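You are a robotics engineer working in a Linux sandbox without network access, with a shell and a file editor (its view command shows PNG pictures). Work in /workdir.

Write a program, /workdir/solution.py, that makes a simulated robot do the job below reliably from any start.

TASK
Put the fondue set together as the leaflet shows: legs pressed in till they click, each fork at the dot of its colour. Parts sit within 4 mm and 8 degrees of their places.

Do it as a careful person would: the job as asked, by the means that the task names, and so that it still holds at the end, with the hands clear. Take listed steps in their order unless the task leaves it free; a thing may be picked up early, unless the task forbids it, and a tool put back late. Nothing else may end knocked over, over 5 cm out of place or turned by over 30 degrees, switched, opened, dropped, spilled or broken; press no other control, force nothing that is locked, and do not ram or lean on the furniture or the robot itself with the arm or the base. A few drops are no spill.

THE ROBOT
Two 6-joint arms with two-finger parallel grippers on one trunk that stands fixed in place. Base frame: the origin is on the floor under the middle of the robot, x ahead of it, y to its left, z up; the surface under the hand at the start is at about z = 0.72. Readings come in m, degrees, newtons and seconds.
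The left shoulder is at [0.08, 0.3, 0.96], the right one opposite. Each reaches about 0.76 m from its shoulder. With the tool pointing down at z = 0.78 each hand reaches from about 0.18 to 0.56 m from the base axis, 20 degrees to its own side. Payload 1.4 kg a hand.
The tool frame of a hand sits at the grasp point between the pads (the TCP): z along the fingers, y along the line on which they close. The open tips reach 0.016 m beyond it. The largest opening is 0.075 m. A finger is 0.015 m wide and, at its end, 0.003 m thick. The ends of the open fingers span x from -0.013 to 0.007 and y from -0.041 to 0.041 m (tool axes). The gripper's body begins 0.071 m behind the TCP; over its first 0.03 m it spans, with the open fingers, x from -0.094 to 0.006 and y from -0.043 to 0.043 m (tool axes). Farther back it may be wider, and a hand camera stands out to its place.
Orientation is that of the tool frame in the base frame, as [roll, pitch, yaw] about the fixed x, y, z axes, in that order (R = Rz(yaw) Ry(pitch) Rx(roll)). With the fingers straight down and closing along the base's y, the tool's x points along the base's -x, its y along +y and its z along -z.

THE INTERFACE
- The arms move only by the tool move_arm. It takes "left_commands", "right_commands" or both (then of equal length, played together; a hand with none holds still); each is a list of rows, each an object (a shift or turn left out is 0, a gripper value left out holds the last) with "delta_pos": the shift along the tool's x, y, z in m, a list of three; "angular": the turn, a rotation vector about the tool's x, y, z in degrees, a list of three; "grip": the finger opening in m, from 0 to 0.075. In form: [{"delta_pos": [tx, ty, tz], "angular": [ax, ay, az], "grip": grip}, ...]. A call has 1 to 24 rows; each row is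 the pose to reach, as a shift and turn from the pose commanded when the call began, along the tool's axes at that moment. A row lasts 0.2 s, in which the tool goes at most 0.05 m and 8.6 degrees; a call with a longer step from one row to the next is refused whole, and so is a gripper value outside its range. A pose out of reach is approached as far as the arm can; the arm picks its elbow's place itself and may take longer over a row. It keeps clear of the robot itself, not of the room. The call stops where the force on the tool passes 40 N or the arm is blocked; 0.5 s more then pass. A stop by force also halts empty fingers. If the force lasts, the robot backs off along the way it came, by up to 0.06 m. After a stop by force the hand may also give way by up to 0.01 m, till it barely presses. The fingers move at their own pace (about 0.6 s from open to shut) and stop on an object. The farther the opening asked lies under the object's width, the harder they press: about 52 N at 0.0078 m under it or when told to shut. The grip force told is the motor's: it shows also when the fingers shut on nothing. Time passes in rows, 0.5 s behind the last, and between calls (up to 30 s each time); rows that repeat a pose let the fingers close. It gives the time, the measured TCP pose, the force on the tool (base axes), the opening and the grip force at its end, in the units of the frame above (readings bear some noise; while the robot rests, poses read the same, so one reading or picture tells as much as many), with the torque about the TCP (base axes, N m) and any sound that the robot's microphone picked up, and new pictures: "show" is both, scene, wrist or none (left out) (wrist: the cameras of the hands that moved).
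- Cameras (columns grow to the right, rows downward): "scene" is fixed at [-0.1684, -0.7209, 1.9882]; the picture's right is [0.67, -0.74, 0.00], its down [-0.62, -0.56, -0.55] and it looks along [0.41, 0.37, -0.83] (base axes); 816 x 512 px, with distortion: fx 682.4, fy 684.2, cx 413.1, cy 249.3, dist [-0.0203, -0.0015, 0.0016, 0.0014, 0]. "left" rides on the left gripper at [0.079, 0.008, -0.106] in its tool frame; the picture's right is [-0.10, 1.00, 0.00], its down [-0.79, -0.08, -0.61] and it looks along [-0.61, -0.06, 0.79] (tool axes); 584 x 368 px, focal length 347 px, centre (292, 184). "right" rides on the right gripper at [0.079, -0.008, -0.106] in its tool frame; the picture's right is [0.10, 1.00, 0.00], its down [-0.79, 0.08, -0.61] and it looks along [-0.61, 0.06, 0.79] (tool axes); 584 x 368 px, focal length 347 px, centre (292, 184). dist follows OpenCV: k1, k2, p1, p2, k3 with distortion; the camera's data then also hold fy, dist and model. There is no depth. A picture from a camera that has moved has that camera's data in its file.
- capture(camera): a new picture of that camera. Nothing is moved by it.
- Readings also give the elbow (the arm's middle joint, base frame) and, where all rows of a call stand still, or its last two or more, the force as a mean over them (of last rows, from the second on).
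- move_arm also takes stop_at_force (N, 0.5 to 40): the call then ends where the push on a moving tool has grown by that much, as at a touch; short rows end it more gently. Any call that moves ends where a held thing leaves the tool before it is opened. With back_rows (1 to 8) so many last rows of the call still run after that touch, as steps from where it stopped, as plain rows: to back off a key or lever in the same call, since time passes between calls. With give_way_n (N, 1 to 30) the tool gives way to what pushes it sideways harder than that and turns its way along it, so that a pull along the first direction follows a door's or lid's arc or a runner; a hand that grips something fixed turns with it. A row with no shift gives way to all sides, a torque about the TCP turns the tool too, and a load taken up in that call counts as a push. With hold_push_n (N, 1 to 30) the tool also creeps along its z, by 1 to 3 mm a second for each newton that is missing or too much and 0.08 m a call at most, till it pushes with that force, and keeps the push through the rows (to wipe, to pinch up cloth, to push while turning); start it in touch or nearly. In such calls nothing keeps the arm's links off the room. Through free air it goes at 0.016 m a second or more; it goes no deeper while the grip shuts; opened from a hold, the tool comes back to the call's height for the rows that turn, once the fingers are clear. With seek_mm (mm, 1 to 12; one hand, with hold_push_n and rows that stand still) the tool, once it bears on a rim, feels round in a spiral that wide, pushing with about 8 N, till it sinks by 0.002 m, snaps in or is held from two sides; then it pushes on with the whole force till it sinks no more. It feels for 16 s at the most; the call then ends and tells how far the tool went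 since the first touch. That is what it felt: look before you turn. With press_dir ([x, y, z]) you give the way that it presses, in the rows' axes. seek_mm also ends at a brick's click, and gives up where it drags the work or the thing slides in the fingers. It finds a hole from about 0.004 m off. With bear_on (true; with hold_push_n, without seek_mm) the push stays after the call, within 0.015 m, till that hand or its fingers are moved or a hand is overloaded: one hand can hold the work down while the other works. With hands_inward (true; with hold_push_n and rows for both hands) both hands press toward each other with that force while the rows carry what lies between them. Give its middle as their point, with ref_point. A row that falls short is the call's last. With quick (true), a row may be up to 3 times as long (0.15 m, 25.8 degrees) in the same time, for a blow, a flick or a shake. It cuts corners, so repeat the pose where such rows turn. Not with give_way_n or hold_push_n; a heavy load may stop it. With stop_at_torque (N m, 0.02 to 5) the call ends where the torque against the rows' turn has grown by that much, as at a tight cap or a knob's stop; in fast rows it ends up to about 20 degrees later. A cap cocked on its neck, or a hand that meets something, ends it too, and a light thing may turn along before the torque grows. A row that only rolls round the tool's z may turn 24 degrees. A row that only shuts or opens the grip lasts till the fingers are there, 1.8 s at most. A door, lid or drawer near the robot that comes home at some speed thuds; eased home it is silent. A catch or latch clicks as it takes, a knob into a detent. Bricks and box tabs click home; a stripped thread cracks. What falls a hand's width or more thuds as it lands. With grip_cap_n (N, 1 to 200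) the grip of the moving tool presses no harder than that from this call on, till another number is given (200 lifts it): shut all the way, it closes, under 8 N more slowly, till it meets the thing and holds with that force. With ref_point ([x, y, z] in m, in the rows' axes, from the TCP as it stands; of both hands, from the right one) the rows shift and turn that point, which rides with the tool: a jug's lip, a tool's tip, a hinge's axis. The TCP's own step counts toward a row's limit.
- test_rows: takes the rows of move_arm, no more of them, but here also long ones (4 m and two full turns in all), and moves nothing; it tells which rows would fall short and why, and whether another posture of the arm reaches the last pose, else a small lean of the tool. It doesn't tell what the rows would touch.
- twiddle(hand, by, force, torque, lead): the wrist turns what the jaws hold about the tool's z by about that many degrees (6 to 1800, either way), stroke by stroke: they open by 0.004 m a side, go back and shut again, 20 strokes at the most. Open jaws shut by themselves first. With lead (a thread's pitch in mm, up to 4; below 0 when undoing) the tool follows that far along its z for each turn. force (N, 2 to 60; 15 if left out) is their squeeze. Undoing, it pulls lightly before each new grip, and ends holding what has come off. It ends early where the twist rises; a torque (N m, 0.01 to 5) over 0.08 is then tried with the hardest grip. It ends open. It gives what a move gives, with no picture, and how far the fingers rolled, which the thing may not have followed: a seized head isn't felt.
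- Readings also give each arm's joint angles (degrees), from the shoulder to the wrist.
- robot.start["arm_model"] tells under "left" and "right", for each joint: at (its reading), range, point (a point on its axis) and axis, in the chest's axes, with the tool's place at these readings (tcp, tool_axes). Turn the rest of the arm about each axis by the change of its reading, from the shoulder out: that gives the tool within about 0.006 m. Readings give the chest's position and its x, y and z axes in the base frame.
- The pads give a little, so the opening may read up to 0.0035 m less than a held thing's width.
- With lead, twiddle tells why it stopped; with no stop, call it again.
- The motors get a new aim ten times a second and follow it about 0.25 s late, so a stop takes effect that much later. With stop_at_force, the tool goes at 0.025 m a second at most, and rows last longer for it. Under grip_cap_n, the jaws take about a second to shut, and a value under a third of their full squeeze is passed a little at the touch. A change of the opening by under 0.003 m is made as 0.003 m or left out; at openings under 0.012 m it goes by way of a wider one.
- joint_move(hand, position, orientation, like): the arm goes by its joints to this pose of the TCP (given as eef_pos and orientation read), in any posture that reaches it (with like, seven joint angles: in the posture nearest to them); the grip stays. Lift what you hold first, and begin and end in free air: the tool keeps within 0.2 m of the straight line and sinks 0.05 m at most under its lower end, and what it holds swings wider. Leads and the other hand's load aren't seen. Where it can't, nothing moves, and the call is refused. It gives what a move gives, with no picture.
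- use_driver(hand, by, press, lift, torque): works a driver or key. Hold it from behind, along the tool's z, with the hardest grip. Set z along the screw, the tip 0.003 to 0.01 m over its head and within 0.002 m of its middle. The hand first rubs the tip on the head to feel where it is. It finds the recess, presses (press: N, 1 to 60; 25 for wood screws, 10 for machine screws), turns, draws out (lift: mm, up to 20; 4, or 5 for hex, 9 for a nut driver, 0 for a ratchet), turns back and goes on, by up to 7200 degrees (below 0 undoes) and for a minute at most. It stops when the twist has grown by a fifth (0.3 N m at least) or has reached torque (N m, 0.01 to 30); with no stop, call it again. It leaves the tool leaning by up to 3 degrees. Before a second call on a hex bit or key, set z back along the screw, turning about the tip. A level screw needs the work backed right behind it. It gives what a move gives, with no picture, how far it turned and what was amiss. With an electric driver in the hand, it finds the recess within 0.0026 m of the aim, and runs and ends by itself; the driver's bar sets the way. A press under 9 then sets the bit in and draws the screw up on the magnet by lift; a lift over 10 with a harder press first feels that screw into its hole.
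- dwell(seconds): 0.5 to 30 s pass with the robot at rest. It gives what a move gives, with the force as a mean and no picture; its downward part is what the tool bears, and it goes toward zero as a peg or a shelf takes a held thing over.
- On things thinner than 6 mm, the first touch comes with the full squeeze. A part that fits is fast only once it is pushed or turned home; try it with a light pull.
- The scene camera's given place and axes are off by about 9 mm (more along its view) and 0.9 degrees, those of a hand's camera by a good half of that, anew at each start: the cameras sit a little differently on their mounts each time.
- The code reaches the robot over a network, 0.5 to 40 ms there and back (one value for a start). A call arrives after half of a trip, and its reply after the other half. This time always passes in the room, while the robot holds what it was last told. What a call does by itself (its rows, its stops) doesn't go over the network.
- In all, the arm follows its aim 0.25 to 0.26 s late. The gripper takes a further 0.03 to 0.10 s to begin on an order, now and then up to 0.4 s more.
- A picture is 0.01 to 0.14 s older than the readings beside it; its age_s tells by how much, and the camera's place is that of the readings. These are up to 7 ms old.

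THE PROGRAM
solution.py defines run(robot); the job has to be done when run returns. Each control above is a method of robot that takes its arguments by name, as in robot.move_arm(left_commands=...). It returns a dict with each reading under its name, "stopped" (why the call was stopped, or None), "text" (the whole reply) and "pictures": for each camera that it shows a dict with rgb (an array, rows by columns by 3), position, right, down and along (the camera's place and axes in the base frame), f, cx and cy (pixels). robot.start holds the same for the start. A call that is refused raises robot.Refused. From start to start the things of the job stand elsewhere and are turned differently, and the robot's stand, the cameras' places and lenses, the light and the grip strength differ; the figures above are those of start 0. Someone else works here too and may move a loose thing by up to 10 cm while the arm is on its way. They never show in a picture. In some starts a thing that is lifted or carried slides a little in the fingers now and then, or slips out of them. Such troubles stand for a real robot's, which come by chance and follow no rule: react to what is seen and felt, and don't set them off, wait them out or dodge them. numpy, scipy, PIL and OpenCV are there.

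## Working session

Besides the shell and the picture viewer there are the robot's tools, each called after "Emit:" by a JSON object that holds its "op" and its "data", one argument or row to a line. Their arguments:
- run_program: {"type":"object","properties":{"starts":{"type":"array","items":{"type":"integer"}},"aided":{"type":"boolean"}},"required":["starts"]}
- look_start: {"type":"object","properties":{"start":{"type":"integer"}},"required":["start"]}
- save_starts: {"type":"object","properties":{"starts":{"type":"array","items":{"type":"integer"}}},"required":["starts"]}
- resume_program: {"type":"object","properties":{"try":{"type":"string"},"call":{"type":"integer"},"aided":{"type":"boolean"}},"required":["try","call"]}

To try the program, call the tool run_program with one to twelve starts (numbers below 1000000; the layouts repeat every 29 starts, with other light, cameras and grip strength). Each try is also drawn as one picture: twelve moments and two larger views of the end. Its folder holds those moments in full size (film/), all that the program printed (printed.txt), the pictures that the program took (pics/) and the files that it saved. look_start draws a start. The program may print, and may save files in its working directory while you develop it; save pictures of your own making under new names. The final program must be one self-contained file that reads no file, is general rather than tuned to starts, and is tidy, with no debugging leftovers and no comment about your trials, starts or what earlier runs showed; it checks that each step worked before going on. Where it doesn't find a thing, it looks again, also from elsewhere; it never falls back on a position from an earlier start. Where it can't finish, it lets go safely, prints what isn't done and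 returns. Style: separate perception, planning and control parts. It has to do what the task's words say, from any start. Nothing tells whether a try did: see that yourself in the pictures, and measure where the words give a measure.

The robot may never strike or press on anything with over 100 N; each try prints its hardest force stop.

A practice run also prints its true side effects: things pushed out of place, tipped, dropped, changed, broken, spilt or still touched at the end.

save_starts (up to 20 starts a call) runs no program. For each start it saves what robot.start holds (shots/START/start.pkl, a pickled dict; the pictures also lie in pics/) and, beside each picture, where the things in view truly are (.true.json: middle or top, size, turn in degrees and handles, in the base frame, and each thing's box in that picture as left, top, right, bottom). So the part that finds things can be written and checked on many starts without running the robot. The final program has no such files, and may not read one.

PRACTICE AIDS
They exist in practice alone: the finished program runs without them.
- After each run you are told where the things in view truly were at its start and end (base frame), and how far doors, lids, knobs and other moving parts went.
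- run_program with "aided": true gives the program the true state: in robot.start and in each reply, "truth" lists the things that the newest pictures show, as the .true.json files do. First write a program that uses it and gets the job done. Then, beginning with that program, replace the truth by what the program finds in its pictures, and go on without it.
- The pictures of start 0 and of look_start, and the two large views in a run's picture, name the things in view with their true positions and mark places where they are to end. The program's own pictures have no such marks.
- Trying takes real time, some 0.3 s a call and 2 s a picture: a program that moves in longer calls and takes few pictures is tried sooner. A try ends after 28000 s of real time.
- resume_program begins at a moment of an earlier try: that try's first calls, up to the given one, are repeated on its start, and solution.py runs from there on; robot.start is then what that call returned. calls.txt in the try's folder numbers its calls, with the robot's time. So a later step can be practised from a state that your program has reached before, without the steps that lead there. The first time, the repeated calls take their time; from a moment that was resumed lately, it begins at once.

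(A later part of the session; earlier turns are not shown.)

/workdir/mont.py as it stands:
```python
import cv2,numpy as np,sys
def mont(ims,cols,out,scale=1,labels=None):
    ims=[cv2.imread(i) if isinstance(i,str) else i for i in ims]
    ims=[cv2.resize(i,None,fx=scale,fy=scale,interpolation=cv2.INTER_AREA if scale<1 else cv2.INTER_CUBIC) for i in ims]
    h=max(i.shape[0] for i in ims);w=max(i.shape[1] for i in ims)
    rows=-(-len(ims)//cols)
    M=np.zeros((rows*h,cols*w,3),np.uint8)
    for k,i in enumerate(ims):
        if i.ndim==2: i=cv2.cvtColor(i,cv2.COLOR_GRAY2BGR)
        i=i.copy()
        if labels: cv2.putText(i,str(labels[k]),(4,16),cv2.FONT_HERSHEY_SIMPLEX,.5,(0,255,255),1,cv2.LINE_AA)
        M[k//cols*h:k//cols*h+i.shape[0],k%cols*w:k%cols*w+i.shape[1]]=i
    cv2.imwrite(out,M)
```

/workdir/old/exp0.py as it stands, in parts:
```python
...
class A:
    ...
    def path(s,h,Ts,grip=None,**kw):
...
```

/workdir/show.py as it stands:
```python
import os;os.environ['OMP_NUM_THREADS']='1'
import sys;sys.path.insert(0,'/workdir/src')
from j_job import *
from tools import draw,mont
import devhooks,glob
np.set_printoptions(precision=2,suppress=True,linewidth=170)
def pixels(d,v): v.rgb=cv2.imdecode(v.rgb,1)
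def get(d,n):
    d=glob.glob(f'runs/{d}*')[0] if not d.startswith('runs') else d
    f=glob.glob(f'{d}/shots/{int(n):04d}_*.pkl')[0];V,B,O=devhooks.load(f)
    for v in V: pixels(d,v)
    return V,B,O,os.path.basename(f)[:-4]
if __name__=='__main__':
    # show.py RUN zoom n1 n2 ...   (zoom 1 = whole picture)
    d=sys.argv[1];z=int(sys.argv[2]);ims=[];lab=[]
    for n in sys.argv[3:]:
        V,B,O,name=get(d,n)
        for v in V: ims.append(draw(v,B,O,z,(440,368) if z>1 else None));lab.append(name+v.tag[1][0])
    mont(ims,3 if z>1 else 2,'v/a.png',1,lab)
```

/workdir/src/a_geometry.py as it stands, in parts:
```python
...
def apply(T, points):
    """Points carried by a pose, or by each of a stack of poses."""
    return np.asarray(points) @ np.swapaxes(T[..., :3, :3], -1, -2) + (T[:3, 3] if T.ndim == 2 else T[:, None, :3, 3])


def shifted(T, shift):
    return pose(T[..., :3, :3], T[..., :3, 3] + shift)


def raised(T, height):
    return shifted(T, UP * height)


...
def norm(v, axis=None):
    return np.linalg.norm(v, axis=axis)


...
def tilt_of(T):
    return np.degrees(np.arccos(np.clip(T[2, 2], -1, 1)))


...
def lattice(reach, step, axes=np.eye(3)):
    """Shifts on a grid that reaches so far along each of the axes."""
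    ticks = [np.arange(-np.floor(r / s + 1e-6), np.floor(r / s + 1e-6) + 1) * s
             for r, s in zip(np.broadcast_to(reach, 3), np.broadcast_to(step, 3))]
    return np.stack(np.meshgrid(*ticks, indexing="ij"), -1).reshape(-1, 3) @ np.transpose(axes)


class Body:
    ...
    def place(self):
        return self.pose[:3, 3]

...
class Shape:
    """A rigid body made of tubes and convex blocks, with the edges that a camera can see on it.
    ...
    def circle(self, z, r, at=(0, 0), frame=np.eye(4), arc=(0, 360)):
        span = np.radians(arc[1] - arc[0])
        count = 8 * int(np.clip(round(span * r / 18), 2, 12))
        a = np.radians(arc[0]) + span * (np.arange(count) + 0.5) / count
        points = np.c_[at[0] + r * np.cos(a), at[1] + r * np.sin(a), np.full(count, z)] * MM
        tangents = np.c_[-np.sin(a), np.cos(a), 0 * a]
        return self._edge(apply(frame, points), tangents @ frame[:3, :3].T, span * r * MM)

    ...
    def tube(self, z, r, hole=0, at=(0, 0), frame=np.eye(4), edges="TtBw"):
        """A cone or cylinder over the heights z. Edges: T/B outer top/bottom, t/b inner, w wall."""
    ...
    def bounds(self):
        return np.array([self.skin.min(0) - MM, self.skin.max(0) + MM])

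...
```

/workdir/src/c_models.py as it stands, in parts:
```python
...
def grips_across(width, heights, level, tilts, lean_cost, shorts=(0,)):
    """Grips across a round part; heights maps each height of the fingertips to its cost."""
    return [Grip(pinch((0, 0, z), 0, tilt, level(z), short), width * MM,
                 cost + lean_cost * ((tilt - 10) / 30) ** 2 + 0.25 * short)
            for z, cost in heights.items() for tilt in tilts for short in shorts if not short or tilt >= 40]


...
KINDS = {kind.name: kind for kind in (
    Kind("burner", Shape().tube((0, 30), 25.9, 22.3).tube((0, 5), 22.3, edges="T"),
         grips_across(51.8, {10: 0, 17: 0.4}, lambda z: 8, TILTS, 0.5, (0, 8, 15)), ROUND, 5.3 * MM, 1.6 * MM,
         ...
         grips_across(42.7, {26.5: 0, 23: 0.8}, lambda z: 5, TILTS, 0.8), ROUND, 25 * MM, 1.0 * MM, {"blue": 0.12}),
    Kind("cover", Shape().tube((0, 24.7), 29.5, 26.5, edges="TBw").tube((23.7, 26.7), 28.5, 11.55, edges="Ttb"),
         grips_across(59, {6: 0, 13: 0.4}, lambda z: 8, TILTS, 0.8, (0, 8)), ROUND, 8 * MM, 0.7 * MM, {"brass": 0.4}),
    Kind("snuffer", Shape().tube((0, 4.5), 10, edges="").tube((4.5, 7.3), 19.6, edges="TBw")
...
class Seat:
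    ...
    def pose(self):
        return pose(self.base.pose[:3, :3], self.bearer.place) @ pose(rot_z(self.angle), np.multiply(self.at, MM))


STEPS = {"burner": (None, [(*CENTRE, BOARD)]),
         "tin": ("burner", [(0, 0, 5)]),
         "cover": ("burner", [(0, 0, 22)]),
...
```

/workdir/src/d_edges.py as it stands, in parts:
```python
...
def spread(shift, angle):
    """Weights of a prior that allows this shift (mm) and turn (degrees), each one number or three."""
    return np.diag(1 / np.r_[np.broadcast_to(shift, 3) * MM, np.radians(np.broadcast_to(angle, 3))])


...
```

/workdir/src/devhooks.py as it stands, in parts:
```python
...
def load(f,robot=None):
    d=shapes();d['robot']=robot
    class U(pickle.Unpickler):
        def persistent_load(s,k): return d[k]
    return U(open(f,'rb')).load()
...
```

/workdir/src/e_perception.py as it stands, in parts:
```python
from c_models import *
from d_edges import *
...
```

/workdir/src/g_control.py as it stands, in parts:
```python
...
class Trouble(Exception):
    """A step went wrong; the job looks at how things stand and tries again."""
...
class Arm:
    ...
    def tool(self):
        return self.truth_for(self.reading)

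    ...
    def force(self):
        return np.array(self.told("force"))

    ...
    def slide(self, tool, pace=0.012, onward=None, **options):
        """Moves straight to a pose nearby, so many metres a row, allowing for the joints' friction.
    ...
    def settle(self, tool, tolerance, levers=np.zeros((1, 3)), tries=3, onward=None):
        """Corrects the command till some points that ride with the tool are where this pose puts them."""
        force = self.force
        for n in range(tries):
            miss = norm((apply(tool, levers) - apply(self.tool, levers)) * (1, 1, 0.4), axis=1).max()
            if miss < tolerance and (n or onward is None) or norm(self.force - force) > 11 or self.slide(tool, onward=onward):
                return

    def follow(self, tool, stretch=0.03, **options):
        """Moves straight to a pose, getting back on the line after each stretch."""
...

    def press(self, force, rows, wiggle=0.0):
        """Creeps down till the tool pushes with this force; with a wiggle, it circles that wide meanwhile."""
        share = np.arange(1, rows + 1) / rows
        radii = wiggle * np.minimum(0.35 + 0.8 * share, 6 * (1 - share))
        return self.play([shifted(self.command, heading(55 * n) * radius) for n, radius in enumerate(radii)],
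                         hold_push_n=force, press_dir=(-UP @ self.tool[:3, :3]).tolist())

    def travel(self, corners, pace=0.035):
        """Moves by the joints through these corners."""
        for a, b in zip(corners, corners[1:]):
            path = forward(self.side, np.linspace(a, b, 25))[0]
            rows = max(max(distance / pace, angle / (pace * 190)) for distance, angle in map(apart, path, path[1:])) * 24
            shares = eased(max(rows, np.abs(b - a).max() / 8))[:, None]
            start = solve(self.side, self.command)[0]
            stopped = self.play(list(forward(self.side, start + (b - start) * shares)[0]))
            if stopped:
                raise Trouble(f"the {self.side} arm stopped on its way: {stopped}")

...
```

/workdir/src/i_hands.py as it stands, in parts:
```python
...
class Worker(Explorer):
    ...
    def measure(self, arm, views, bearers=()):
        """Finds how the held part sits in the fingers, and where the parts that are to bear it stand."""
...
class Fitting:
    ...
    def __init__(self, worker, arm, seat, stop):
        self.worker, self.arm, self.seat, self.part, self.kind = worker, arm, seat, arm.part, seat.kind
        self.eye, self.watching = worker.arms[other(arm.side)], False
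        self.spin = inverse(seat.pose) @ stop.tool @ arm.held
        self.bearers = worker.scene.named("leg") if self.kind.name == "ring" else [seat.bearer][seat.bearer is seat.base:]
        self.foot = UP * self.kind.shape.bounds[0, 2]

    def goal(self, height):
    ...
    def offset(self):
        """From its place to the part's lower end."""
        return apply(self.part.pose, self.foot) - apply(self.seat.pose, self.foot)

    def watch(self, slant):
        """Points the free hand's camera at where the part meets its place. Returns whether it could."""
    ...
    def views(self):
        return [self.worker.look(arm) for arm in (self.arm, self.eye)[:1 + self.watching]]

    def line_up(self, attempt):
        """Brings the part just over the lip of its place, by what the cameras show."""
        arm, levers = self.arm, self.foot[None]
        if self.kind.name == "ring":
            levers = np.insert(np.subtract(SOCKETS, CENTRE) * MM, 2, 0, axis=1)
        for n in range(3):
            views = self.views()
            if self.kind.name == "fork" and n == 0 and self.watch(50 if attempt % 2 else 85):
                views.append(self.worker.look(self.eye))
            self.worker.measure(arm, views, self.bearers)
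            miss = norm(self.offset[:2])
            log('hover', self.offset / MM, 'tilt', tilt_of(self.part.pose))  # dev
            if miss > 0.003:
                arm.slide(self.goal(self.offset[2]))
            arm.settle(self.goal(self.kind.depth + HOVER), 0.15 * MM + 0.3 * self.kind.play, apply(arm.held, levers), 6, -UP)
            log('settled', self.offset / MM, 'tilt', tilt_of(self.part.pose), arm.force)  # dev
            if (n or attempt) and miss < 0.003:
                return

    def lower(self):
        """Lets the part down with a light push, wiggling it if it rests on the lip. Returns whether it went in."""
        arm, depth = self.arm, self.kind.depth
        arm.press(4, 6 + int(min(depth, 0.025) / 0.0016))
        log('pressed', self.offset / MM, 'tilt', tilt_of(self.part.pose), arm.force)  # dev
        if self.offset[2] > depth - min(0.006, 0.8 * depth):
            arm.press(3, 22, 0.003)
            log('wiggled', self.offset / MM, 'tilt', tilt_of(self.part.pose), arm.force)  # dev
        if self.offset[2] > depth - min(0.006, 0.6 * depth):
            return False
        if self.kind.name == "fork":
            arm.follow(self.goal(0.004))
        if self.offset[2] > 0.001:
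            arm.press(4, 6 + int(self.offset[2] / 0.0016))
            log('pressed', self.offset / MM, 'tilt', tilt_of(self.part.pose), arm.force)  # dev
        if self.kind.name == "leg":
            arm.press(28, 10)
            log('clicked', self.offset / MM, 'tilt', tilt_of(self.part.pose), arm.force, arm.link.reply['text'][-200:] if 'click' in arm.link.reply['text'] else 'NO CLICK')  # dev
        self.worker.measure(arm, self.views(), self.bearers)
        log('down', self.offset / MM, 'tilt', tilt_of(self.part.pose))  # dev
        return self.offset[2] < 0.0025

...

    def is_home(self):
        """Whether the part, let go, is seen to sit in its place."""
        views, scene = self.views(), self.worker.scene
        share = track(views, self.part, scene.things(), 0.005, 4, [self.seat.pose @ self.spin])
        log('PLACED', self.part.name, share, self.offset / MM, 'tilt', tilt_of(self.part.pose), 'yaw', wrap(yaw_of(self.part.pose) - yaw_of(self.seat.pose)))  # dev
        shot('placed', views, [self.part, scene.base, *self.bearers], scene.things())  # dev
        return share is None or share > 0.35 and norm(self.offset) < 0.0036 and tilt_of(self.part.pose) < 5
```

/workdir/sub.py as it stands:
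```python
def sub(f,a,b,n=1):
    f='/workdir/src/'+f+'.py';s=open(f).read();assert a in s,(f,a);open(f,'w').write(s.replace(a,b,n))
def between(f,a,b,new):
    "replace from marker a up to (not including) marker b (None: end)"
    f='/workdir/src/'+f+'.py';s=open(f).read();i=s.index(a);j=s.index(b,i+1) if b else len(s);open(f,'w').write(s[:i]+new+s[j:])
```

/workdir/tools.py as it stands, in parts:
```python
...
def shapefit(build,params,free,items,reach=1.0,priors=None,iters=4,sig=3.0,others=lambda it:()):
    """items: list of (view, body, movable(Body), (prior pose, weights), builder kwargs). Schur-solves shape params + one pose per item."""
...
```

```bash
cd /workdir; ./lg 017 "====|hover|settled|pressed|wiggled|clicked|down|PLACED|Trouble|FOUND|measure" 150
```

```text
[110] ==== cover right 0.35 from [468.1,-309.9,729.5] lean 9.31 grip [-3.6,0.0,22.3] open 75.00
[116] ==== cover right 0.35 from [469.8,-313.3,729.3] lean 9.53 grip [-3.6,0.0,22.3] open 75.00
[125] measure 1 0.62 slid [1.1,-0.6,-0.8] [-0.5,0.6,0.1]
[130] measure 2 0.59 slid [-0.4,0.3,0.9] [0.2,-0.0,-0.1]
[130] hover [-2.1,-0.8,29.7] tilt 0.48
[136] settled [-0.4,-0.1,10.0] tilt 0.09 [-1.5,-2.0,0.0]
[138] measure 2 0.62 slid [-0.6,0.4,0.5] [-0.7,-0.3,0.2]
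[138] hover [0.2,1.3,9.8] tilt 0.85
[144] settled [-0.1,-0.2,11.0] tilt 0.03 [0.3,-0.2,0.0]
[145] pressed [0.1,0.4,6.8] tilt 0.20 [2.4,1.1,4.6]
[146] wiggled [0.3,0.6,6.7] tilt 0.28 [0.3,0.4,4.1]
[149] measure 2 0.64 slid [0.2,-0.0,-0.1] [0.2,1.3,-0.0]
[149] hover [0.7,0.1,9.7] tilt 1.16
[155] settled [0.4,0.7,11.3] tilt 0.13 [-0.5,-0.1,0.5]
[156] pressed [-0.2,0.1,6.5] tilt 0.10 [0.3,-0.8,4.7]
[157] wiggled [0.3,0.3,6.5] tilt 0.16 [0.7,0.1,4.4]
[160] measure 2 0.65 slid [0.3,-0.2,-0.1] [0.3,0.6,-0.1]
[160] hover [0.8,0.5,10.7] tilt 0.62
[166] settled [0.4,0.1,10.5] tilt 0.02 [-1.1,-0.3,0.8]
[167] pressed [0.0,-0.3,6.4] tilt 0.11 [-2.7,-0.7,5.2]
[168] wiggled [0.4,0.1,6.4] tilt 0.02 [1.6,0.0,4.7]
[171] measure 2 0.63 slid [0.3,-0.1,-0.2] [0.3,0.9,-0.0]
[171] hover [0.2,0.1,11.9] tilt 0.72
[173] settled [0.2,-0.1,10.5] tilt 0.14 [0.5,-0.1,1.0]
[174] pressed [0.1,0.5,6.9] tilt 0.14 [0.1,0.8,5.1]
[175] wiggled [1.0,0.4,7.0] tilt 0.27 [-0.4,-1.0,2.6]
[178] measure 2 0.66 slid [0.2,-0.1,0.1] [0.3,1.2,-0.0]
[178] hover [1.4,0.4,10.1] tilt 1.06
[184] settled [1.0,0.5,10.9] tilt 0.18 [-1.9,-1.3,-0.3]
[185] pressed [-0.3,0.2,6.0] tilt 0.15 [-0.6,-1.4,5.3]
[186] wiggled [0.5,0.1,5.8] tilt 0.10 [-1.4,-2.3,3.2]
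[187] Trouble the cover does not go into its place
    raise Trouble(f"the {self.part.name} does not go into its place")
g_control.Trouble: the cover does not go into its place
```

```bash
cd /workdir; ls runs/017_start17/shots; python3 show.py 017 3 138 160 178
```

```text
0116_inspect.pkl
0119_inspect.pkl
0121_inspect.pkl
0125_measure.pkl
0130_measure.pkl
0138_measure.pkl
0149_measure.pkl
0160_measure.pkl
0171_measure.pkl
0178_measure.pkl
```

View /workdir/v/a.png

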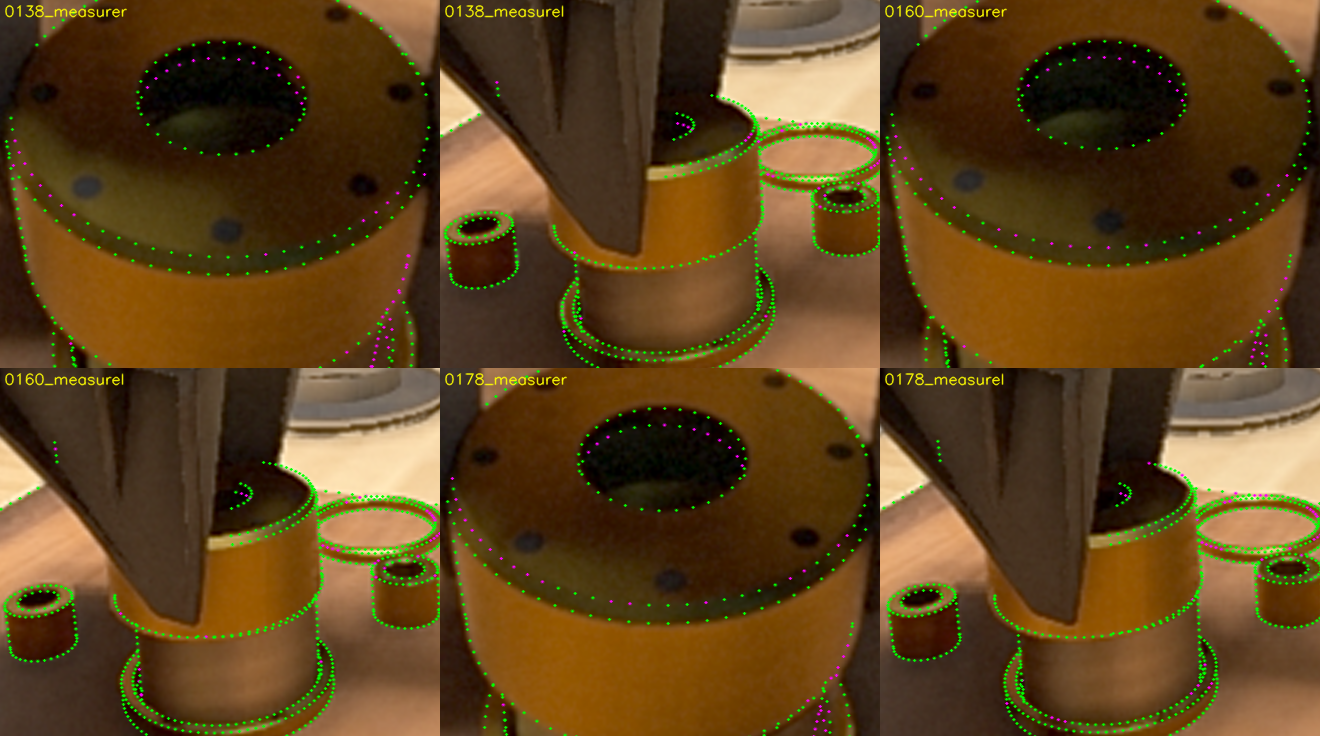

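```bash
cd /workdir; python3 - <<'EOF'
import json,glob
seen={}
for s in (17,0,4,25):
  for f in glob.glob(f'shots/{s}/pics/*.true.json'):
    for t in json.load(open(f))['things']:
        seen.setdefault(t['name'],t)
for n,t in seen.items(): print(n,{k:v for k,v in t.items() if k not in('name','box')})
EOF
cat tools.py; ls runs/017_start17/film
```

```text
fondue base {'centre': [0.435, -0.11, 0.799], 'size': [0.296, 0.286, 0.14], 'yaw': -90.0, 'tilt': 0, 'foot_top_z': [0.729, 0.869]}
fondue burner {'centre': [0.608, -0.306, 0.744], 'size': [0.052, 0.052, 0.03], 'yaw': 147.0, 'tilt': 0, 'foot_top_z': [0.729, 0.759]}
fuel tin {'centre': [0.3, -0.31, 0.747], 'size': [0.043, 0.043, 0.036], 'yaw': -90.0, 'tilt': 0, 'foot_top_z': [0.729, 0.765]}
burner cover {'centre': [0.47, -0.31, 0.742], 'size': [0.06, 0.06, 0.027], 'yaw': -90.0, 'tilt': 0, 'foot_top_z': [0.729, 0.756]}
flame snuffer {'centre': [0.38, -0.31, 0.742], 'size': [0.04, 0.04, 0.027], 'yaw': -90.0, 'tilt': 0, 'foot_top_z': [0.729, 0.756]}
pot ring {'centre': [0.342, -0.425, 0.736], 'size': [0.135, 0.129, 0.014], 'yaw': -90.0, 'tilt': 0, 'foot_top_z': [0.729, 0.743]}
fondue pot {'centre': [0.403, 0.296, 0.767], 'size': [0.132, 0.216, 0.076], 'yaw': 127.0, 'tilt': 0, 'foot_top_z': [0.729, 0.805]}
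splash guard {'centre': [0.52, -0.43, 0.741], 'size': [0.136, 0.136, 0.025], 'yaw': -90.0, 'tilt': 0, 'foot_top_z': [0.729, 0.754]}
sauce cup {'centre': [0.272, 0.091, 0.746], 'size': [0.054, 0.051, 0.035], 'yaw': 165.0, 'tilt': 0, 'foot_top_z': [0.729, 0.763]}
red fondue fork {'centre': [0.413, -0.537, 0.835], 'size': [0.014, 0.014, 0.199], 'yaw': -90.0, 'tilt': 0, 'foot_top_z': [0.736, 0.935]}
orange fondue fork {'centre': [0.305, -0.537, 0.835], 'size': [0.014, 0.014, 0.199], 'yaw': -90.0, 'tilt': 0, 'foot_top_z': [0.736, 0.935]}
yellow fondue fork {'centre': [0.485, -0.537, 0.835], 'size': [0.014, 0.014, 0.199], 'yaw': -90.0, 'tilt': 0, 'foot_top_z': [0.736, 0.935]}
green fondue fork {'centre': [0.341, -0.537, 0.835], 'size': [0.014, 0.014, 0.199], 'yaw': -90.0, 'tilt': 0, 'foot_top_z': [0.736, 0.935]}
blue fondue fork {'centre': [0.399, -0.537, 0.835], 'size': [0.014, 0.014, 0.199], 'yaw': -90.0, 'tilt': 0, 'foot_top_z': [0.736, 0.935]}
import sys;sys.path.insert(0,'/workdir/src');sys.path.insert(0,'/workdir')
from d_edges import *
import pickle,glob,json,d_edges
d_edges.Body=Body
from mont import mont
np.set_printoptions(precision=2,suppress=True,linewidth=170)
def campose(p):
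    R=np.c_[p['right'],p['down'],p['along']];u,_,v=np.linalg.svd(R);return pose(u@v,p['position'])
def draw(view,bodies,others=(),s=2,crop=None,gam=.65,flip=True):
    im=(255*(view.rgb[...,::-1]/255.)**gam).astype(np.uint8)
    im=cv2.resize(im,None,fx=s,fy=s,interpolation=cv2.INTER_CUBIC)
    allp=[]
    for b in bodies:
        t=Trace(view,b,list(others)+list(bodies))
        if not len(t): continue
        px=t.project()[0];_,bel,_,_=t.match(1.0);allp.append(px)
        for p,w in zip(px,bel):
            cv2.circle(im,tuple(((p+.5)*s*16-8).astype(int)),int(16*(.5 if s<3 else .9)),(0,255,0) if w>.3 else (255,0,255),-1,cv2.LINE_AA,4)
    if crop and allp:
        c=((allp[0].min(0)+allp[0].max(0))/2*s).astype(int);w,h=crop
        x=int(np.clip(c[0]-w//2,0,im.shape[1]-w));y=int(np.clip(c[1]-h//2,0,im.shape[0]-h));im=im[y:y+h,x:x+w]
    return np.ascontiguousarray(im[::-1,::-1]) if flip else im
def shapefit(build,params,free,items,reach=1.0,priors=None,iters=4,sig=3.0,others=lambda it:()):
    """items: list of (view, body, movable(Body), (prior pose, weights), builder kwargs). Schur-solves shape params + one pose per item."""
    p0=dict(params)
    for it in range(iters):
        n=len(free);H=np.eye(n)/sig**2;b=np.array([(p0[k]-params[k])/sig**2 for k in free]);keep=[];cache={}
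        for view,body,mov,pr,kw in items:
            key=repr(kw)
            if key not in cache: cache[key]=[build(params,**kw)]+[build(dict(params,**{k:params[k]+1e-4}),**kw) for k in free]
            S=cache[key];body.shape=S[0]
            eye=apply(inverse(body.pose),view.pose[:3,3])
            P,Tn,sp=S[0].outline(eye);seen=view.sees(apply(body.pose,P),[body,*others(view)])
            if seen.sum()<5: continue
            t=Trace(view,body,others(view));off,Jb,Jc=t.equations(reach)
            Jp=np.zeros((len(off),n))
            for j in range(n):
                P2=S[j+1].outline(eye)[0]
                if len(P2)==len(P): Jp[:,j]=(((P2-P)[seen]@body.pose[:3,:3].T)*Jb[:,:3]).sum(1)/1e-4
            J=Jb if mov is body else Jc
            keep.append((mov,pr,J,Jp,off))
        groups={}
        for mov,pr,J,Jp,off in keep: groups.setdefault(mov,[pr,[],[],[]]);g=groups[mov];g[1].append(J);g[2].append(Jp);g[3].append(off)
        back=[]
        for mov,(pr,J,Jp,off) in groups.items():
            J,Jp,off=np.vstack(J),np.vstack(Jp),np.concatenate(off);W=pr[1].T@pr[1]
            A=np.linalg.inv(J.T@J+W);c=J.T@off+W@step_between(mov.pose,pr[0]);B=J.T@Jp
            H+=Jp.T@Jp-B.T@A@B;b+=Jp.T@off-B.T@A@c;back.append((mov,A,B,c))
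        d=np.linalg.solve(H,b)
        for k,x in zip(free,d): params[k]+=x
        for mov,A,B,c in back: mov.pose=nudged(mov.pose,A@(c-B@d))
    sd=np.sqrt(np.diag(np.linalg.inv(H)))
    return ' '.join(f'{k}={params[k]:.2f}({s:.2f})' for k,s in zip(free,sd))
def shift_search(view,body,R=30,others=()):
    t=Trace(view,body,others);px,nm,sh=t.project();gx,gy=view.slopes
    ks=np.arange(-R,R+1);acc=np.zeros((len(ks),)*2,np.float32)
    E=[]
    for k in range(12):
        a=np.pi*k/12;m=norm(gx*np.cos(a)+gy*np.sin(a),axis=2);tot=np.sqrt((gx**2+gy**2).sum(2))
        E.append(np.pad(cv2.GaussianBlur((m/(tot+1e-6))**8*tot**2/(tot**2+.045**2),(0,0),1.5),R+1))
    for p,n,w in zip(px,nm,sh):
        k=int(round(np.arctan2(n[1],n[0])/np.pi*12))%12;x,y=np.round(p).astype(int)+1
        acc+=w*E[k][y:y+2*R+1,x:x+2*R+1]
    j,i=np.unravel_index(acc.argmax(),acc.shape);return np.array([ks[i],ks[j]])
00_201s.png
01_213s.png
02_225s.png
03_225s.png
04_238s.png
05_252s.png
06_265s.png
07_279s.png
08_296s.png
09_296s.png
10_312s.png
11_318s.png
```

```bash
cd /workdir; cat > fs.py <<'EOF'
from show import *
from tools import shapefit
def items(runs,name,which=0,kinds=('measure','placed','inspect')):
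    out=[]
    for r in runs:
        for f in sorted(glob.glob(f'runs/{r}*/shots/*.pkl')):
            if not any(k in f for k in kinds): continue
            V,B,O=devhooks.load(f)
            bs=[b for b in B if b.name==name]
            if not bs: continue
            b=bs[0]
            for v in V:
                pixels(r,v);v.oth=[o for o in O if o is not b]
                out.append((v,b,b,(b.pose.copy(),spread(1.0,1.0)),{}))
    return out
EOF
python3 - <<'EOF'
from fs import *
I=items(['015','016','017'],'cover');print(len(I))
def build(p):
    s=Shape().tube((0,p['h']),p['R'],26.5,edges='').tube((23.7,p['H']),p['R2'],p['r'],edges='Tt').circle(p['h'],p['R']).circle(0,p['R'])
    return s.tube((0,p['h']),p['R'],26.5,edges='w')
p=dict(h=24.7,R=29.7,H=26.7,R2=28.5,r=11.55)
print(shapefit(build,p,list(p),I,others=lambda v:v.oth,iters=5))
I=items(['013','014','015','017'],'burner');print(len(I))
p=dict(H=30,R=25.9,r=22.3,f=5)
print(shapefit(lambda p:Shape().tube((0,p['H']),p['R'],p['r']).tube((0,p['f']),p['r'],edges='T'),p,list(p),I,others=lambda v:v.oth,iters=5))
EOF
```

```text
53
h=24.89(0.05) R=29.79(0.02) H=26.89(0.05) R2=28.00(0.02) r=11.70(0.02)
81
H=29.36(0.05) R=26.10(0.02) r=22.67(0.02) f=3.69(0.10)
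```

```bash
cd /workdir; cat > /tmp/e.py <<'EOF'
import sys;sys.path.insert(0,'/workdir')
from sub import *
sub('c_models','Shape().tube((0, 30), 25.9, 22.3).tube((0, 5), 22.3, edges="T")','Shape().tube((0, 29.7), 26.05, 22.65).tube((0, 4), 22.65, edges="T")')
sub('c_models','Shape().tube((0, 24.7), 29.5, 26.5, edges="TBw").tube((23.7, 26.7), 28.5, 11.55, edges="Ttb")','Shape().tube((0, 24.9), 29.85, 26.8, edges="TBw").tube((23.9, 26.9), 28, 11.7, edges="Ttb")')
sub('c_models','grips_across(59, {6','grips_across(59.7, {6')
sub('c_models','"tin": ("burner", [(0, 0, 5)])','"tin": ("burner", [(0, 0, 4.3)])')
between('g_control','    def press(self','    def travel','''    def press(self, force, rows):
        """Creeps down till the tool pushes with this force."""
        return self.play([self.command] * rows, hold_push_n=force, press_dir=(-UP @ self.tool[:3, :3]).tolist())

''')
between('i_hands','    def lower(self):','    def is_home','''    def is_in(self):
        """Whether the part, under a light push, has sunk below the lip of its place."""
        return self.offset[2] < self.kind.depth - min(0.005, 0.5 * self.kind.depth + 0.0012)

    def feel(self, count):
        """Lets the part down at one spot after another, the likeliest first. Returns whether it went in."""
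        arm, play = self.arm, self.kind.play
        spots = lattice((0.0033, 0.0033, 0), 0.0003)
        chances = np.exp(-0.5 * (norm(spots, axis=1) / 0.0011) ** 2)
        fits = np.exp(-norm(spots[:, None] - spots, axis=2) ** 2 / (play ** 2 + (0.7 * MM) ** 2))
        for n in range(count):
            if n:
                goal = shifted(self.goal(self.kind.depth + HOVER), spots[(fits @ chances).argmax()])
                arm.slide(raised(arm.tool, 0.001 + self.kind.depth + HOVER - self.offset[2]))
                arm.settle(goal, 0.7 * MM, apply(arm.held, self.levers), 2, -UP)
            arm.press(4, 8)
            log('pecked', self.offset / MM, 'tilt', tilt_of(self.part.pose), arm.force)  # dev
            if self.is_in():
                return True
            chances *= 1 - 0.9 * np.exp(-(norm(spots[:, :2] - self.offset[:2], axis=1) / play) ** 4)
        return False

    def lower(self):
        """Takes a part that is past the lip all the way down. Returns whether it is seen to be there."""
        arm = self.arm
        if self.kind.name == "fork":
            arm.follow(self.goal(0.004))
        if self.offset[2] > 0.0005:
            arm.press(4, 6 + int(self.offset[2] / 0.0016))
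            log('pressed', self.offset / MM, 'tilt', tilt_of(self.part.pose), arm.force)  # dev
        if self.kind.name == "leg":
            arm.press(28, 10)
            log('clicked', self.offset / MM, 'tilt', tilt_of(self.part.pose), arm.force, arm.link.reply['text'][-200:] if 'click' in arm.link.reply['text'] else 'NO CLICK')  # dev
        self.worker.measure(arm, self.views(), self.bearers)
        log('down', self.offset / MM, 'tilt', tilt_of(self.part.pose))  # dev
        return self.offset[2] < 0.0025

    def put_in(self):
        self.watch(50)
        for attempt in range(5):
            self.line_up(attempt)
            if self.feel(3 + 3 * attempt) and self.lower():
                return
            self.arm.follow(raised(self.arm.tool, self.kind.depth + HOVER + 0.002 - self.offset[2]))
        raise Trouble(f"the {self.part.name} does not go into its place")

''')
sub('i_hands','''        arm, levers = self.arm, self.foot[None]
        if self.kind.name == "ring":
            levers = np.insert(np.subtract(SOCKETS, CENTRE) * MM, 2, 0, axis=1)
''','''        arm = self.arm
''')
sub('i_hands','apply(arm.held, levers), 6, -UP)','apply(arm.held, self.levers), 4, -UP)')
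sub('i_hands','''        self.foot = UP * self.kind.shape.bounds[0, 2]
''','''        self.foot = UP * (self.kind.shape.bounds[0, 2] + MM)
        eyes = np.insert(np.subtract(SOCKETS, CENTRE) * MM, 2, 0, axis=1)
        self.levers = eyes if self.kind.name == "ring" else self.foot[None]
''')
EOF
python3 /tmp/e.py; sed -i 's/====|hover|pressed|wiggled/====|hover|pressed|pecked|FOUND/' lg; cat > src/devcfg.py <<'EOF'
RESUME="/workdir/runs/015_start17/ck_110.pkl"
STOP=None
EOF
cat >> src/devcfg.py <<'EOF'
def patch(j):
    for a in j.arms.values(): a.claims=[]
EOF
```

```text
(no output)
```

Emit:
{"op": "resume_program", "data": {
  "try": "015_start17",
  "call": 110
}}

```text
start 17: the program ran to its end; ended at 708 s after 373 calls; force stops 0; side effects: none; picture: runs/018_start17/film.png
truly, at the start (base frame, m): fondue base middle [0.435, -0.11, 0.799], turned -90.0 degrees; fondue burner middle [0.608, -0.306, 0.744], turned 147.0 degrees; fuel tin middle [0.3, -0.31, 0.747], turned -90.0 degrees; burner cover middle [0.47, -0.31, 0.742], turned -90.0 degrees; flame snuffer middle [0.38, -0.31, 0.742], turned -90.0 degrees; pot ring middle [0.342, -0.425, 0.736], turned -90.0 degrees; fondue pot middle [0.403, 0.296, 0.767], turned 127.0 degrees; splash guard middle [0.52, -0.43, 0.741], turned -90.0 degrees; sauce cup middle [0.272, 0.091, 0.746], turned 165.0 degrees; sauce cup middle [0.365, 0.105, 0.746], turned 171.0 degrees; sauce cup middle [0.492, 0.129, 0.746], turned 179.0 degrees; sauce cup middle [0.667, -0.051, 0.737], turned -33.0 degrees; red fondue fork middle [0.413, -0.537, 0.835], turned -90.0 degrees; orange fondue fork middle [0.305, -0.537, 0.835], turned -90.0 degrees; yellow fondue fork middle [0.485, -0.537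, 0.835], turned -90.0 degrees; green fondue fork middle [0.341, -0.537, 0.835], turned -90.0 degrees
truly, at the end (base frame, m): fondue base middle [0.436, -0.111, 0.799], turned -90.0 degrees; fondue burner middle [0.419, -0.111, 0.762], turned -179.0 degrees; burner cover middle [0.418, -0.11, 0.782], turned -64.0 degrees; flame snuffer middle [0.418, -0.109, 0.803], turned -60.0 degrees; pot ring middle [0.343, -0.425, 0.736], turned -90.0 degrees; fondue pot middle [0.404, 0.296, 0.767], turned 127.0 degrees; splash guard middle [0.52, -0.43, 0.741], turned -90.0 degrees; sauce cup middle [0.272, 0.091, 0.746], turned 165.0 degrees; sauce cup middle [0.365, 0.105, 0.746], turned 171.0 degrees; sauce cup middle [0.492, 0.129, 0.746], turned 179.0 degrees; sauce cup middle [0.667, -0.051, 0.737], turned -33.0 degrees; red fondue fork middle [0.413, -0.537, 0.835], turned -90.0 degrees; orange fondue fork middle [0.305, -0.537, 0.835], turned -90.0 degrees; yellow fondue fork middle [0.485, -0.537, 0.835], turned -90.0 degrees; green fondue fork middle [0.341, -0.537, 0.835], turned -90.0 degrees; blue fondue fork middle [0.449, -0.537, 0.835], turned -90.0 degrees
dir/runs/018_start17/src/j_job.py", line 54, in fill
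    raise Trouble(f"no way to bring the {part.name}")
g_control.Trouble: no way to bring the leg
```

```bash
cd /workdir; ./lg 018 "====|hover|pecked|pressed|clicked|down|PLACED|Trouble|FOUND|CHECK" 140
```

```text
[110] ==== cover right 0.30 from [468.1,-309.9,729.5] lean 9.31 grip [-3.6,0.0,22.3] open 75.00
[116] ==== cover right 0.41 from [470.8,-312.1,728.0] lean 10.46 grip [-3.6,0.0,29.3] open 75.00
[132] hover [0.2,-1.0,32.3] tilt 0.59
[138] hover [-0.4,0.5,9.7] tilt 0.40
[141] pecked [-0.4,-0.1,6.9] tilt 0.26 [-1.6,0.1,4.7]
[144] pecked [0.8,0.1,8.7] tilt 0.18 [-2.6,-0.9,5.2]
[147] pecked [-0.8,0.5,6.9] tilt 0.19 [-1.7,-1.3,5.3]
[150] hover [-1.3,-0.7,9.9] tilt 0.11
[155] pecked [-0.2,-1.1,8.1] tilt 0.45 [0.0,0.5,4.3]
[158] pecked [-0.3,-0.4,8.5] tilt 0.20 [1.9,0.1,5.0]
[162] pecked [0.3,1.6,8.3] tilt 0.05 [-1.1,-1.9,3.9]
[166] pecked [-0.5,-0.3,8.0] tilt 0.21 [-0.1,-0.3,5.8]
[170] pecked [0.8,1.2,8.0] tilt 0.27 [-2.5,-0.8,4.2]
[174] pecked [0.7,0.1,8.3] tilt 0.19 [0.9,1.0,5.8]
[177] hover [0.3,1.4,11.2] tilt 0.26
[182] pecked [-0.1,-0.3,8.3] tilt 0.26 [-0.3,-0.4,5.2]
[186] pecked [0.0,1.4,8.7] tilt 0.23 [-1.4,-0.3,4.6]
[190] pecked [1.0,-0.4,8.2] tilt 0.13 [1.3,0.8,6.6]
[194] pecked [-0.7,0.6,6.9] tilt 0.15 [1.7,0.4,3.7]
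[197] pecked [0.4,0.8,8.5] tilt 0.05 [-1.5,-0.6,4.5]
[200] pecked [-0.8,-0.9,6.5] tilt 0.07 [-2.3,-1.0,4.6]
[204] pecked [-0.3,-0.7,6.5] tilt 0.22 [-1.1,-0.8,5.9]
[207] pecked [1.0,0.8,8.6] tilt 0.16 [1.3,0.2,5.2]
[210] pecked [0.6,-1.1,6.8] tilt 0.16 [-0.2,-0.5,5.1]
[213] hover [-0.5,-1.2,10.2] tilt 0.40
[218] pecked [-0.3,-0.1,6.0] tilt 0.38 [-1.3,-0.6,4.5]
[222] pecked [-0.4,0.3,6.1] tilt 0.14 [0.1,-0.3,6.3]
[225] pecked [0.7,-0.4,6.6] tilt 0.19 [-0.3,0.2,0.8]
[229] pecked [0.5,0.5,6.0] tilt 0.22 [-0.2,1.4,6.1]
[233] pecked [-1.1,-0.3,6.4] tilt 0.27 [1.3,0.2,5.6]
[237] pecked [0.3,-0.6,6.3] tilt 0.22 [-1.3,-0.3,4.3]
[240] pecked [-0.6,0.7,6.2] tilt 0.06 [-0.6,-1.3,4.5]
[244] pecked [0.2,-1.0,6.0] tilt 0.23 [-2.0,-0.9,5.7]
[248] pecked [1.3,1.3,7.9] tilt 0.11 [-2.1,-1.2,5.9]
[251] pecked [1.2,0.1,6.3] tilt 0.22 [-1.0,-0.4,5.4]
[255] pecked [-0.4,1.2,6.0] tilt 0.19 [-0.9,-0.5,5.3]
[259] pecked [-0.6,-1.0,6.4] tilt 0.15 [2.1,2.2,6.3]
[262] hover [-1.1,-1.7,10.8] tilt 0.42
[267] pecked [-0.2,-0.1,6.1] tilt 0.10 [-1.7,-1.2,6.3]
[270] pecked [0.9,-0.6,6.0] tilt 0.21 [1.5,2.2,8.6]
[274] pecked [-0.5,1.3,7.5] tilt 0.27 [-1.3,-2.0,4.0]
[278] pecked [0.6,0.8,6.1] tilt 0.13 [-0.5,-1.3,4.7]
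[282] pecked [-0.6,-0.0,6.3] tilt 0.03 [1.3,0.5,4.6]
[286] pecked [0.2,-0.4,6.4] tilt 0.11 [-2.8,-0.3,4.2]
[290] pecked [-0.6,-0.1,6.2] tilt 0.11 [2.5,0.8,6.3]
[293] pecked [-1.1,-1.6,6.2] tilt 0.30 [-1.5,-0.1,4.1]
[297] pecked [0.7,-0.1,6.2] tilt 0.25 [-1.9,-2.1,5.1]
[300] pecked [-0.2,-1.2,6.1] tilt 0.28 [-1.5,-0.9,3.5]
[303] pecked [-1.5,-0.2,5.9] tilt 0.17 [-0.4,-0.9,5.9]
[307] pecked [1.1,0.7,7.8] tilt 0.20 [-1.6,-0.8,5.1]
[311] pecked [-1.5,1.2,6.0] tilt 0.06 [-2.0,-0.7,4.3]
[315] pecked [0.6,-0.7,-1.9] tilt 0.19 [-1.3,0.3,3.4]
[317] down [0.2,-1.0,-0.2] tilt 0.69
[321] PLACED cover 0.71 [0.5,-1.0,-0.5] tilt 0.27 yaw 29.70
[323] CHECKPOINT cover cpu 14 t 474
[323] ==== snuffer right 0.01 from [379.2,-310.5,729.3] lean 11.36 grip [-3.4,0.0,27.3] open 34.60
[340] hover [-2.2,-2.4,20.1] tilt 2.02
[347] hover [1.4,0.3,7.8] tilt 0.97
[349] pecked [0.0,0.3,-1.3] tilt 0.47 [-0.5,-0.3,7.1]
[351] down [-0.1,0.7,-0.3] tilt 0.51
[355] PLACED snuffer 0.58 [0.2,1.2,0.5] tilt 2.26 yaw 30.48
[358] CHECKPOINT snuffer cpu 19 t 517
[358] ==== leg left 0.18 from [582.2,211.9,729.0] lean 30.00 grip [-4.9,0.0,61.3] open 31.40
[375] hover [0.9,-1.2,28.3] tilt 1.73
[381] hover [-0.4,0.3,15.2] tilt 0.39
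[386] pecked [0.3,-0.3,0.3] tilt 0.13 [-0.5,0.5,9.2]
[387] clicked [0.2,0.2,-5.3] tilt 0.30 [-7.7,7.2,27.5] NO CLICK
[389] down [-0.4,0.2,1.0] tilt 1.12
[394] PLACED leg 0.75 [-0.0,-0.1,0.2] tilt 0.19 yaw -29.80
[396] CHECKPOINT leg cpu 26 t 573
[396] ==== leg left 0.04 from [582.2,311.9,729.0] lean 20.00 grip [-4.4,0.0,61.5] open 31.40
[413] hover [3.9,-5.0,28.3] tilt 4.20
[420] hover [0.4,-0.5,18.1] tilt 0.24
[425] pecked [0.3,-0.3,4.0] tilt 0.16 [-0.1,0.4,0.0]
[426] pressed [0.0,-0.5,0.9] tilt 0.16 [0.0,-0.5,5.9]
[427] clicked [-0.7,0.3,-4.2] tilt 0.21 [-5.1,4.7,28.2] NO CLICK
[429] down [0.8,0.4,1.9] tilt 0.94
[434] PLACED leg 0.74 [0.1,0.0,-0.4] tilt 0.40 yaw -39.95
[437] CHECKPOINT leg cpu 33 t 632
[437] ==== leg left 0.14 from [582.2,261.9,729.0] lean 30.00 grip [-4.9,0.0,61.3] open 31.40
[454] hover [6.5,-9.4,27.6] tilt 3.58
[461] hover [0.3,-1.1,13.8] tilt 1.49
[466] pecked [0.0,0.7,-4.7] tilt 0.21 [-1.2,2.5,2.8]
[467] clicked [1.3,0.3,-10.7] tilt 0.49 [-7.5,9.4,27.2] NO CLICK
[469] down [-0.1,0.2,0.8] tilt 0.12
[474] PLACED leg 0.56 [2.7,-3.9,-3.5] tilt 3.35 yaw -49.99
[475] Trouble the leg did not stay in its place
[483] FOUND leg [563.7,-164.9,752.3] 89.29
[483] Trouble no way to bring the leg
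    raise Trouble(f"no way to bring the {part.name}")
g_control.Trouble: no way to bring the leg
```

```bash
cd /workdir; grep -iE "click|sound|thud" runs/018_start17/raw.txt | sed -E 's/\| t:.*right_grip_force: [0-9.]+//' | cut -c1-330; ./lg 018 "measure|inspect|gap" 150 | tail -22; python3 show.py 018 3 454 461 474
```

```text
[351] measure 2 0.33 slid [0.0,0.0,0.0] [0.0,0.0,0.0]
[362] inspect leg 0.78 moved [1.9,-1.4,-0.8] tilt 0.29
[366] inspect leg 0.65 moved [1.0,-0.5,1.9] tilt 3.18
[368] gap 10.80 11.40 58.70 [3.9,-0.1,0.0]
[370] measure 1 0.72 slid [2.9,-0.9,-3.3] [-0.0,2.0,0.0]
[375] measure 2 0.75 slid [-0.5,-0.1,0.6] [-0.0,2.1,0.0]
[381] measure 2 0.69 slid [0.2,-0.0,-0.2] [0.0,-0.6,-0.1]
[389] measure 2 0.75 slid [1.3,0.1,-1.0] [-0.1,2.0,0.0]
[400] inspect leg 0.72 moved [0.3,-0.6,-1.2] tilt 0.72
[404] inspect leg 0.67 moved [1.6,-0.2,1.9] tilt 1.73
[406] gap 10.50 11.40 58.70 [2.4,-0.7,0.1]
[408] measure 1 0.64 slid [9.4,0.5,-5.7] [-0.4,6.2,0.1]
[413] measure 2 0.63 slid [-8.3,-0.2,4.1] [0.1,-4.7,-0.0]
[420] measure 2 0.44 slid [-0.2,0.2,-0.0] [-0.1,-0.3,0.1]
[429] measure 2 0.62 slid [-0.3,0.5,-1.8] [-0.3,-0.2,0.1]
[441] inspect leg 0.75 moved [1.0,-0.1,-0.2] tilt 0.28
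[444] inspect leg 0.69 moved [0.5,0.0,1.7] tilt 2.63
[446] gap 11.10 11.40 59.10 [0.4,0.6,0.0]
[448] measure 1 0.69 slid [9.5,0.6,-7.8] [-0.3,6.0,0.2]
[454] measure 2 0.64 slid [-8.5,-0.3,5.9] [0.0,-3.8,-0.0]
[461] measure 2 0.52 slid [3.9,0.0,4.8] [-0.1,1.6,-0.1]
[469] measure 2 0.70 slid [-1.9,0.0,-6.2] [-0.1,1.0,-0.0]
```

View /workdir/v/a.png

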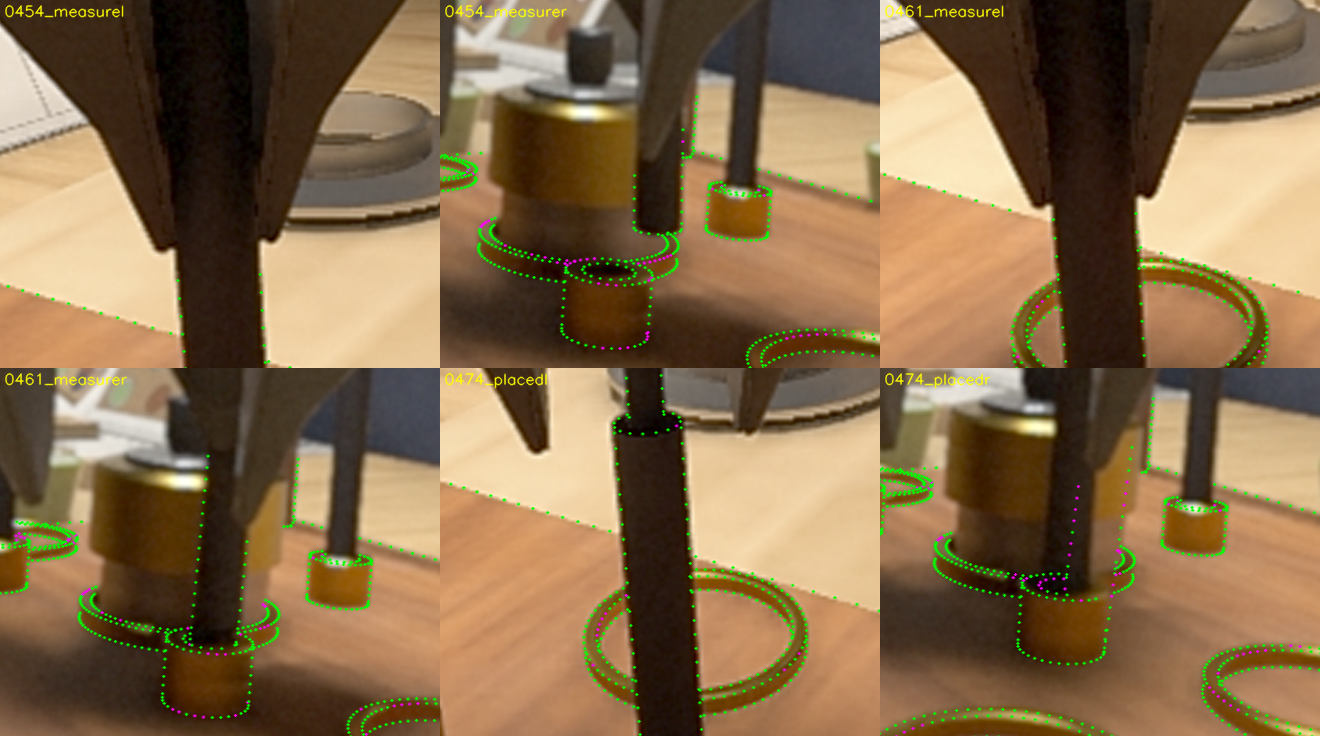

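```bash
cd /workdir; grep -E "^(386|387|390|391|426|427|466|467) " runs/018_start17/raw.txt | sed -E 's/right_[a-z_]+: [^;]*; //g' | cut -c1-700; grep -E "^ *(275|276|277|278) " runs/018_start17/calls.txt | cut -c1-200; python3 - <<'EOF'
from fs import *
I=items(['018'],'leg',kinds=('measure','placed'));print(len(I))
I=[i for i in I if i[0].tag[0] not in (369,370,407,408,447,448,473,474,460,461)]
p=dict(R=5.9,S=84.7,r=2.95,H=96.3,B=0)
print(shapefit(lambda p:Shape().tube((p['B'],p['S']),p['R'],edges='TBw').tube((p['S'],p['H']),p['r'],edges='Tw'),p,['R','S','r','H'],I,others=lambda v:v.oth,iters=6))
EOF
```

```text
386 move_arm {'hold_push_n': 4, 'press_dir': [0.5536360894615804, 0.0020584881196365136, 0.8327561726413979]} [('l', 8)] None | t: 557.9 ; left_eef_pos: [0.4846, -0.108, 0.8086] ; left_force: [-0.5, 0.5, 9.2] ; left_mean force: [-0.57, 0.57, 3.17] ; left_finger_gap: 0.0108 ; left_grip_force: 58.9 ; right_mean force: [-0.25, -0.04, 1.05] ; right_grip_force: 0.0
387 move_arm {'hold_push_n': 28, 'press_dir': [0.5550804066789645, 0.002113057707863711, 0.8317940112240758]} [('l', 10)] None | t: 560.4 ; left_eef_pos: [0.4842, -0.1076, 0.803] ; left_force: [-7.7, 7.2, 27.5] ; left_mean force: [-6.54, 5.77, 24.69] ; left_finger_gap: 0.0108 ; left_grip_force: 58.7 ; right_mean force: [-0.14, -0.19, 0.8] ; heard: snap
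390 move_arm {} [('l', 1)] None | t: 563.6 ; left_eef_pos: [0.4855, -0.1082, 0.8089] ; left_force: [-1.4, -0.3, -0.2] ; left_mean force: [-1.2, 1.41, -0.39] ; left_finger_gap: 0.0259 ; left_grip_force: 0.0 ; right_mean force: [-0.23, 0.0, 0.65] ; right_grip_force: 0.1
391 move_arm {} [('l', 5)] None | t: 565.1 ; left_eef_pos: [0.4758, -0.1012, 0.8091] ; left_force: [2.3, -3.2, -0.1] ; left_finger_gap: 0.0259 ; left_grip_force: 0.1 ; right_grip_force: 0.0
426 move_arm {'hold_push_n': 4, 'press_dir': [0.365323764404395, 0.005657527944599278, 0.9308633302149991]} [('l', 8)] None | t: 615.6 ; left_eef_pos: [0.3824, -0.05, 0.8081] ; left_force: [0.0, -0.5, 5.9] ; left_mean force: [-0.27, 0.16, 4.89] ; left_finger_gap: 0.0105 ; left_grip_force: 59.0 ; right_mean force: [-0.12, -0.3, 0.64] ; right_grip_force: 0.0
427 move_arm {'hold_push_n': 28, 'press_dir': [0.36534214516641206, 0.005657116969379388, 0.9308561188458715]} [('l', 10)] None | t: 618.1 ; left_eef_pos: [0.3816, -0.0493, 0.803] ; left_force: [-5.1, 4.7, 28.2] ; left_mean force: [-3.99, 3.82, 24.66] ; left_finger_gap: 0.0105 ; left_grip_force: 59.6 ; right_mean force: [-0.16, -0.14, 0.4] ; heard: snap
466 move_arm {'hold_push_n': 4, 'press_dir': [0.5528910189193559, 0.0032428518005715593, 0.8332472652883512]} [('l', 8)] None | t: 675.2 ; left_eef_pos: [0.3818, -0.1646, 0.8097] ; left_force: [-1.2, 2.5, 2.8] ; left_mean force: [0.05, -0.29, 0.98] ; left_finger_gap: 0.0111 ; left_grip_force: 59.1 ; right_mean force: [0.46, -0.49, -0.04] ; right_grip_force: 0.0
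467 move_arm {'hold_push_n': 28, 'press_dir': [0.5571858153062464, 0.0033997531130644607, 0.8303808818248911]} [('l', 10)] None | t: 677.7 ; left_eef_pos: [0.3827, -0.1649, 0.8037] ; left_force: [-7.5, 9.4, 27.2] ; left_mean force: [-6.1, 7.83, 23.79] ; left_finger_gap: 0.0111 ; left_grip_force: 58.8 ; right_mean force: [0.44, -0.4, -0.38] ; heard: snap
275 411.6 s move_arm
276 412.9 s move_arm
277 414.1 s move_arm
278 416.2 s move_arm
27
R=5.71(0.03) S=84.77(0.18) r=3.01(0.04) H=96.33(0.16)
```

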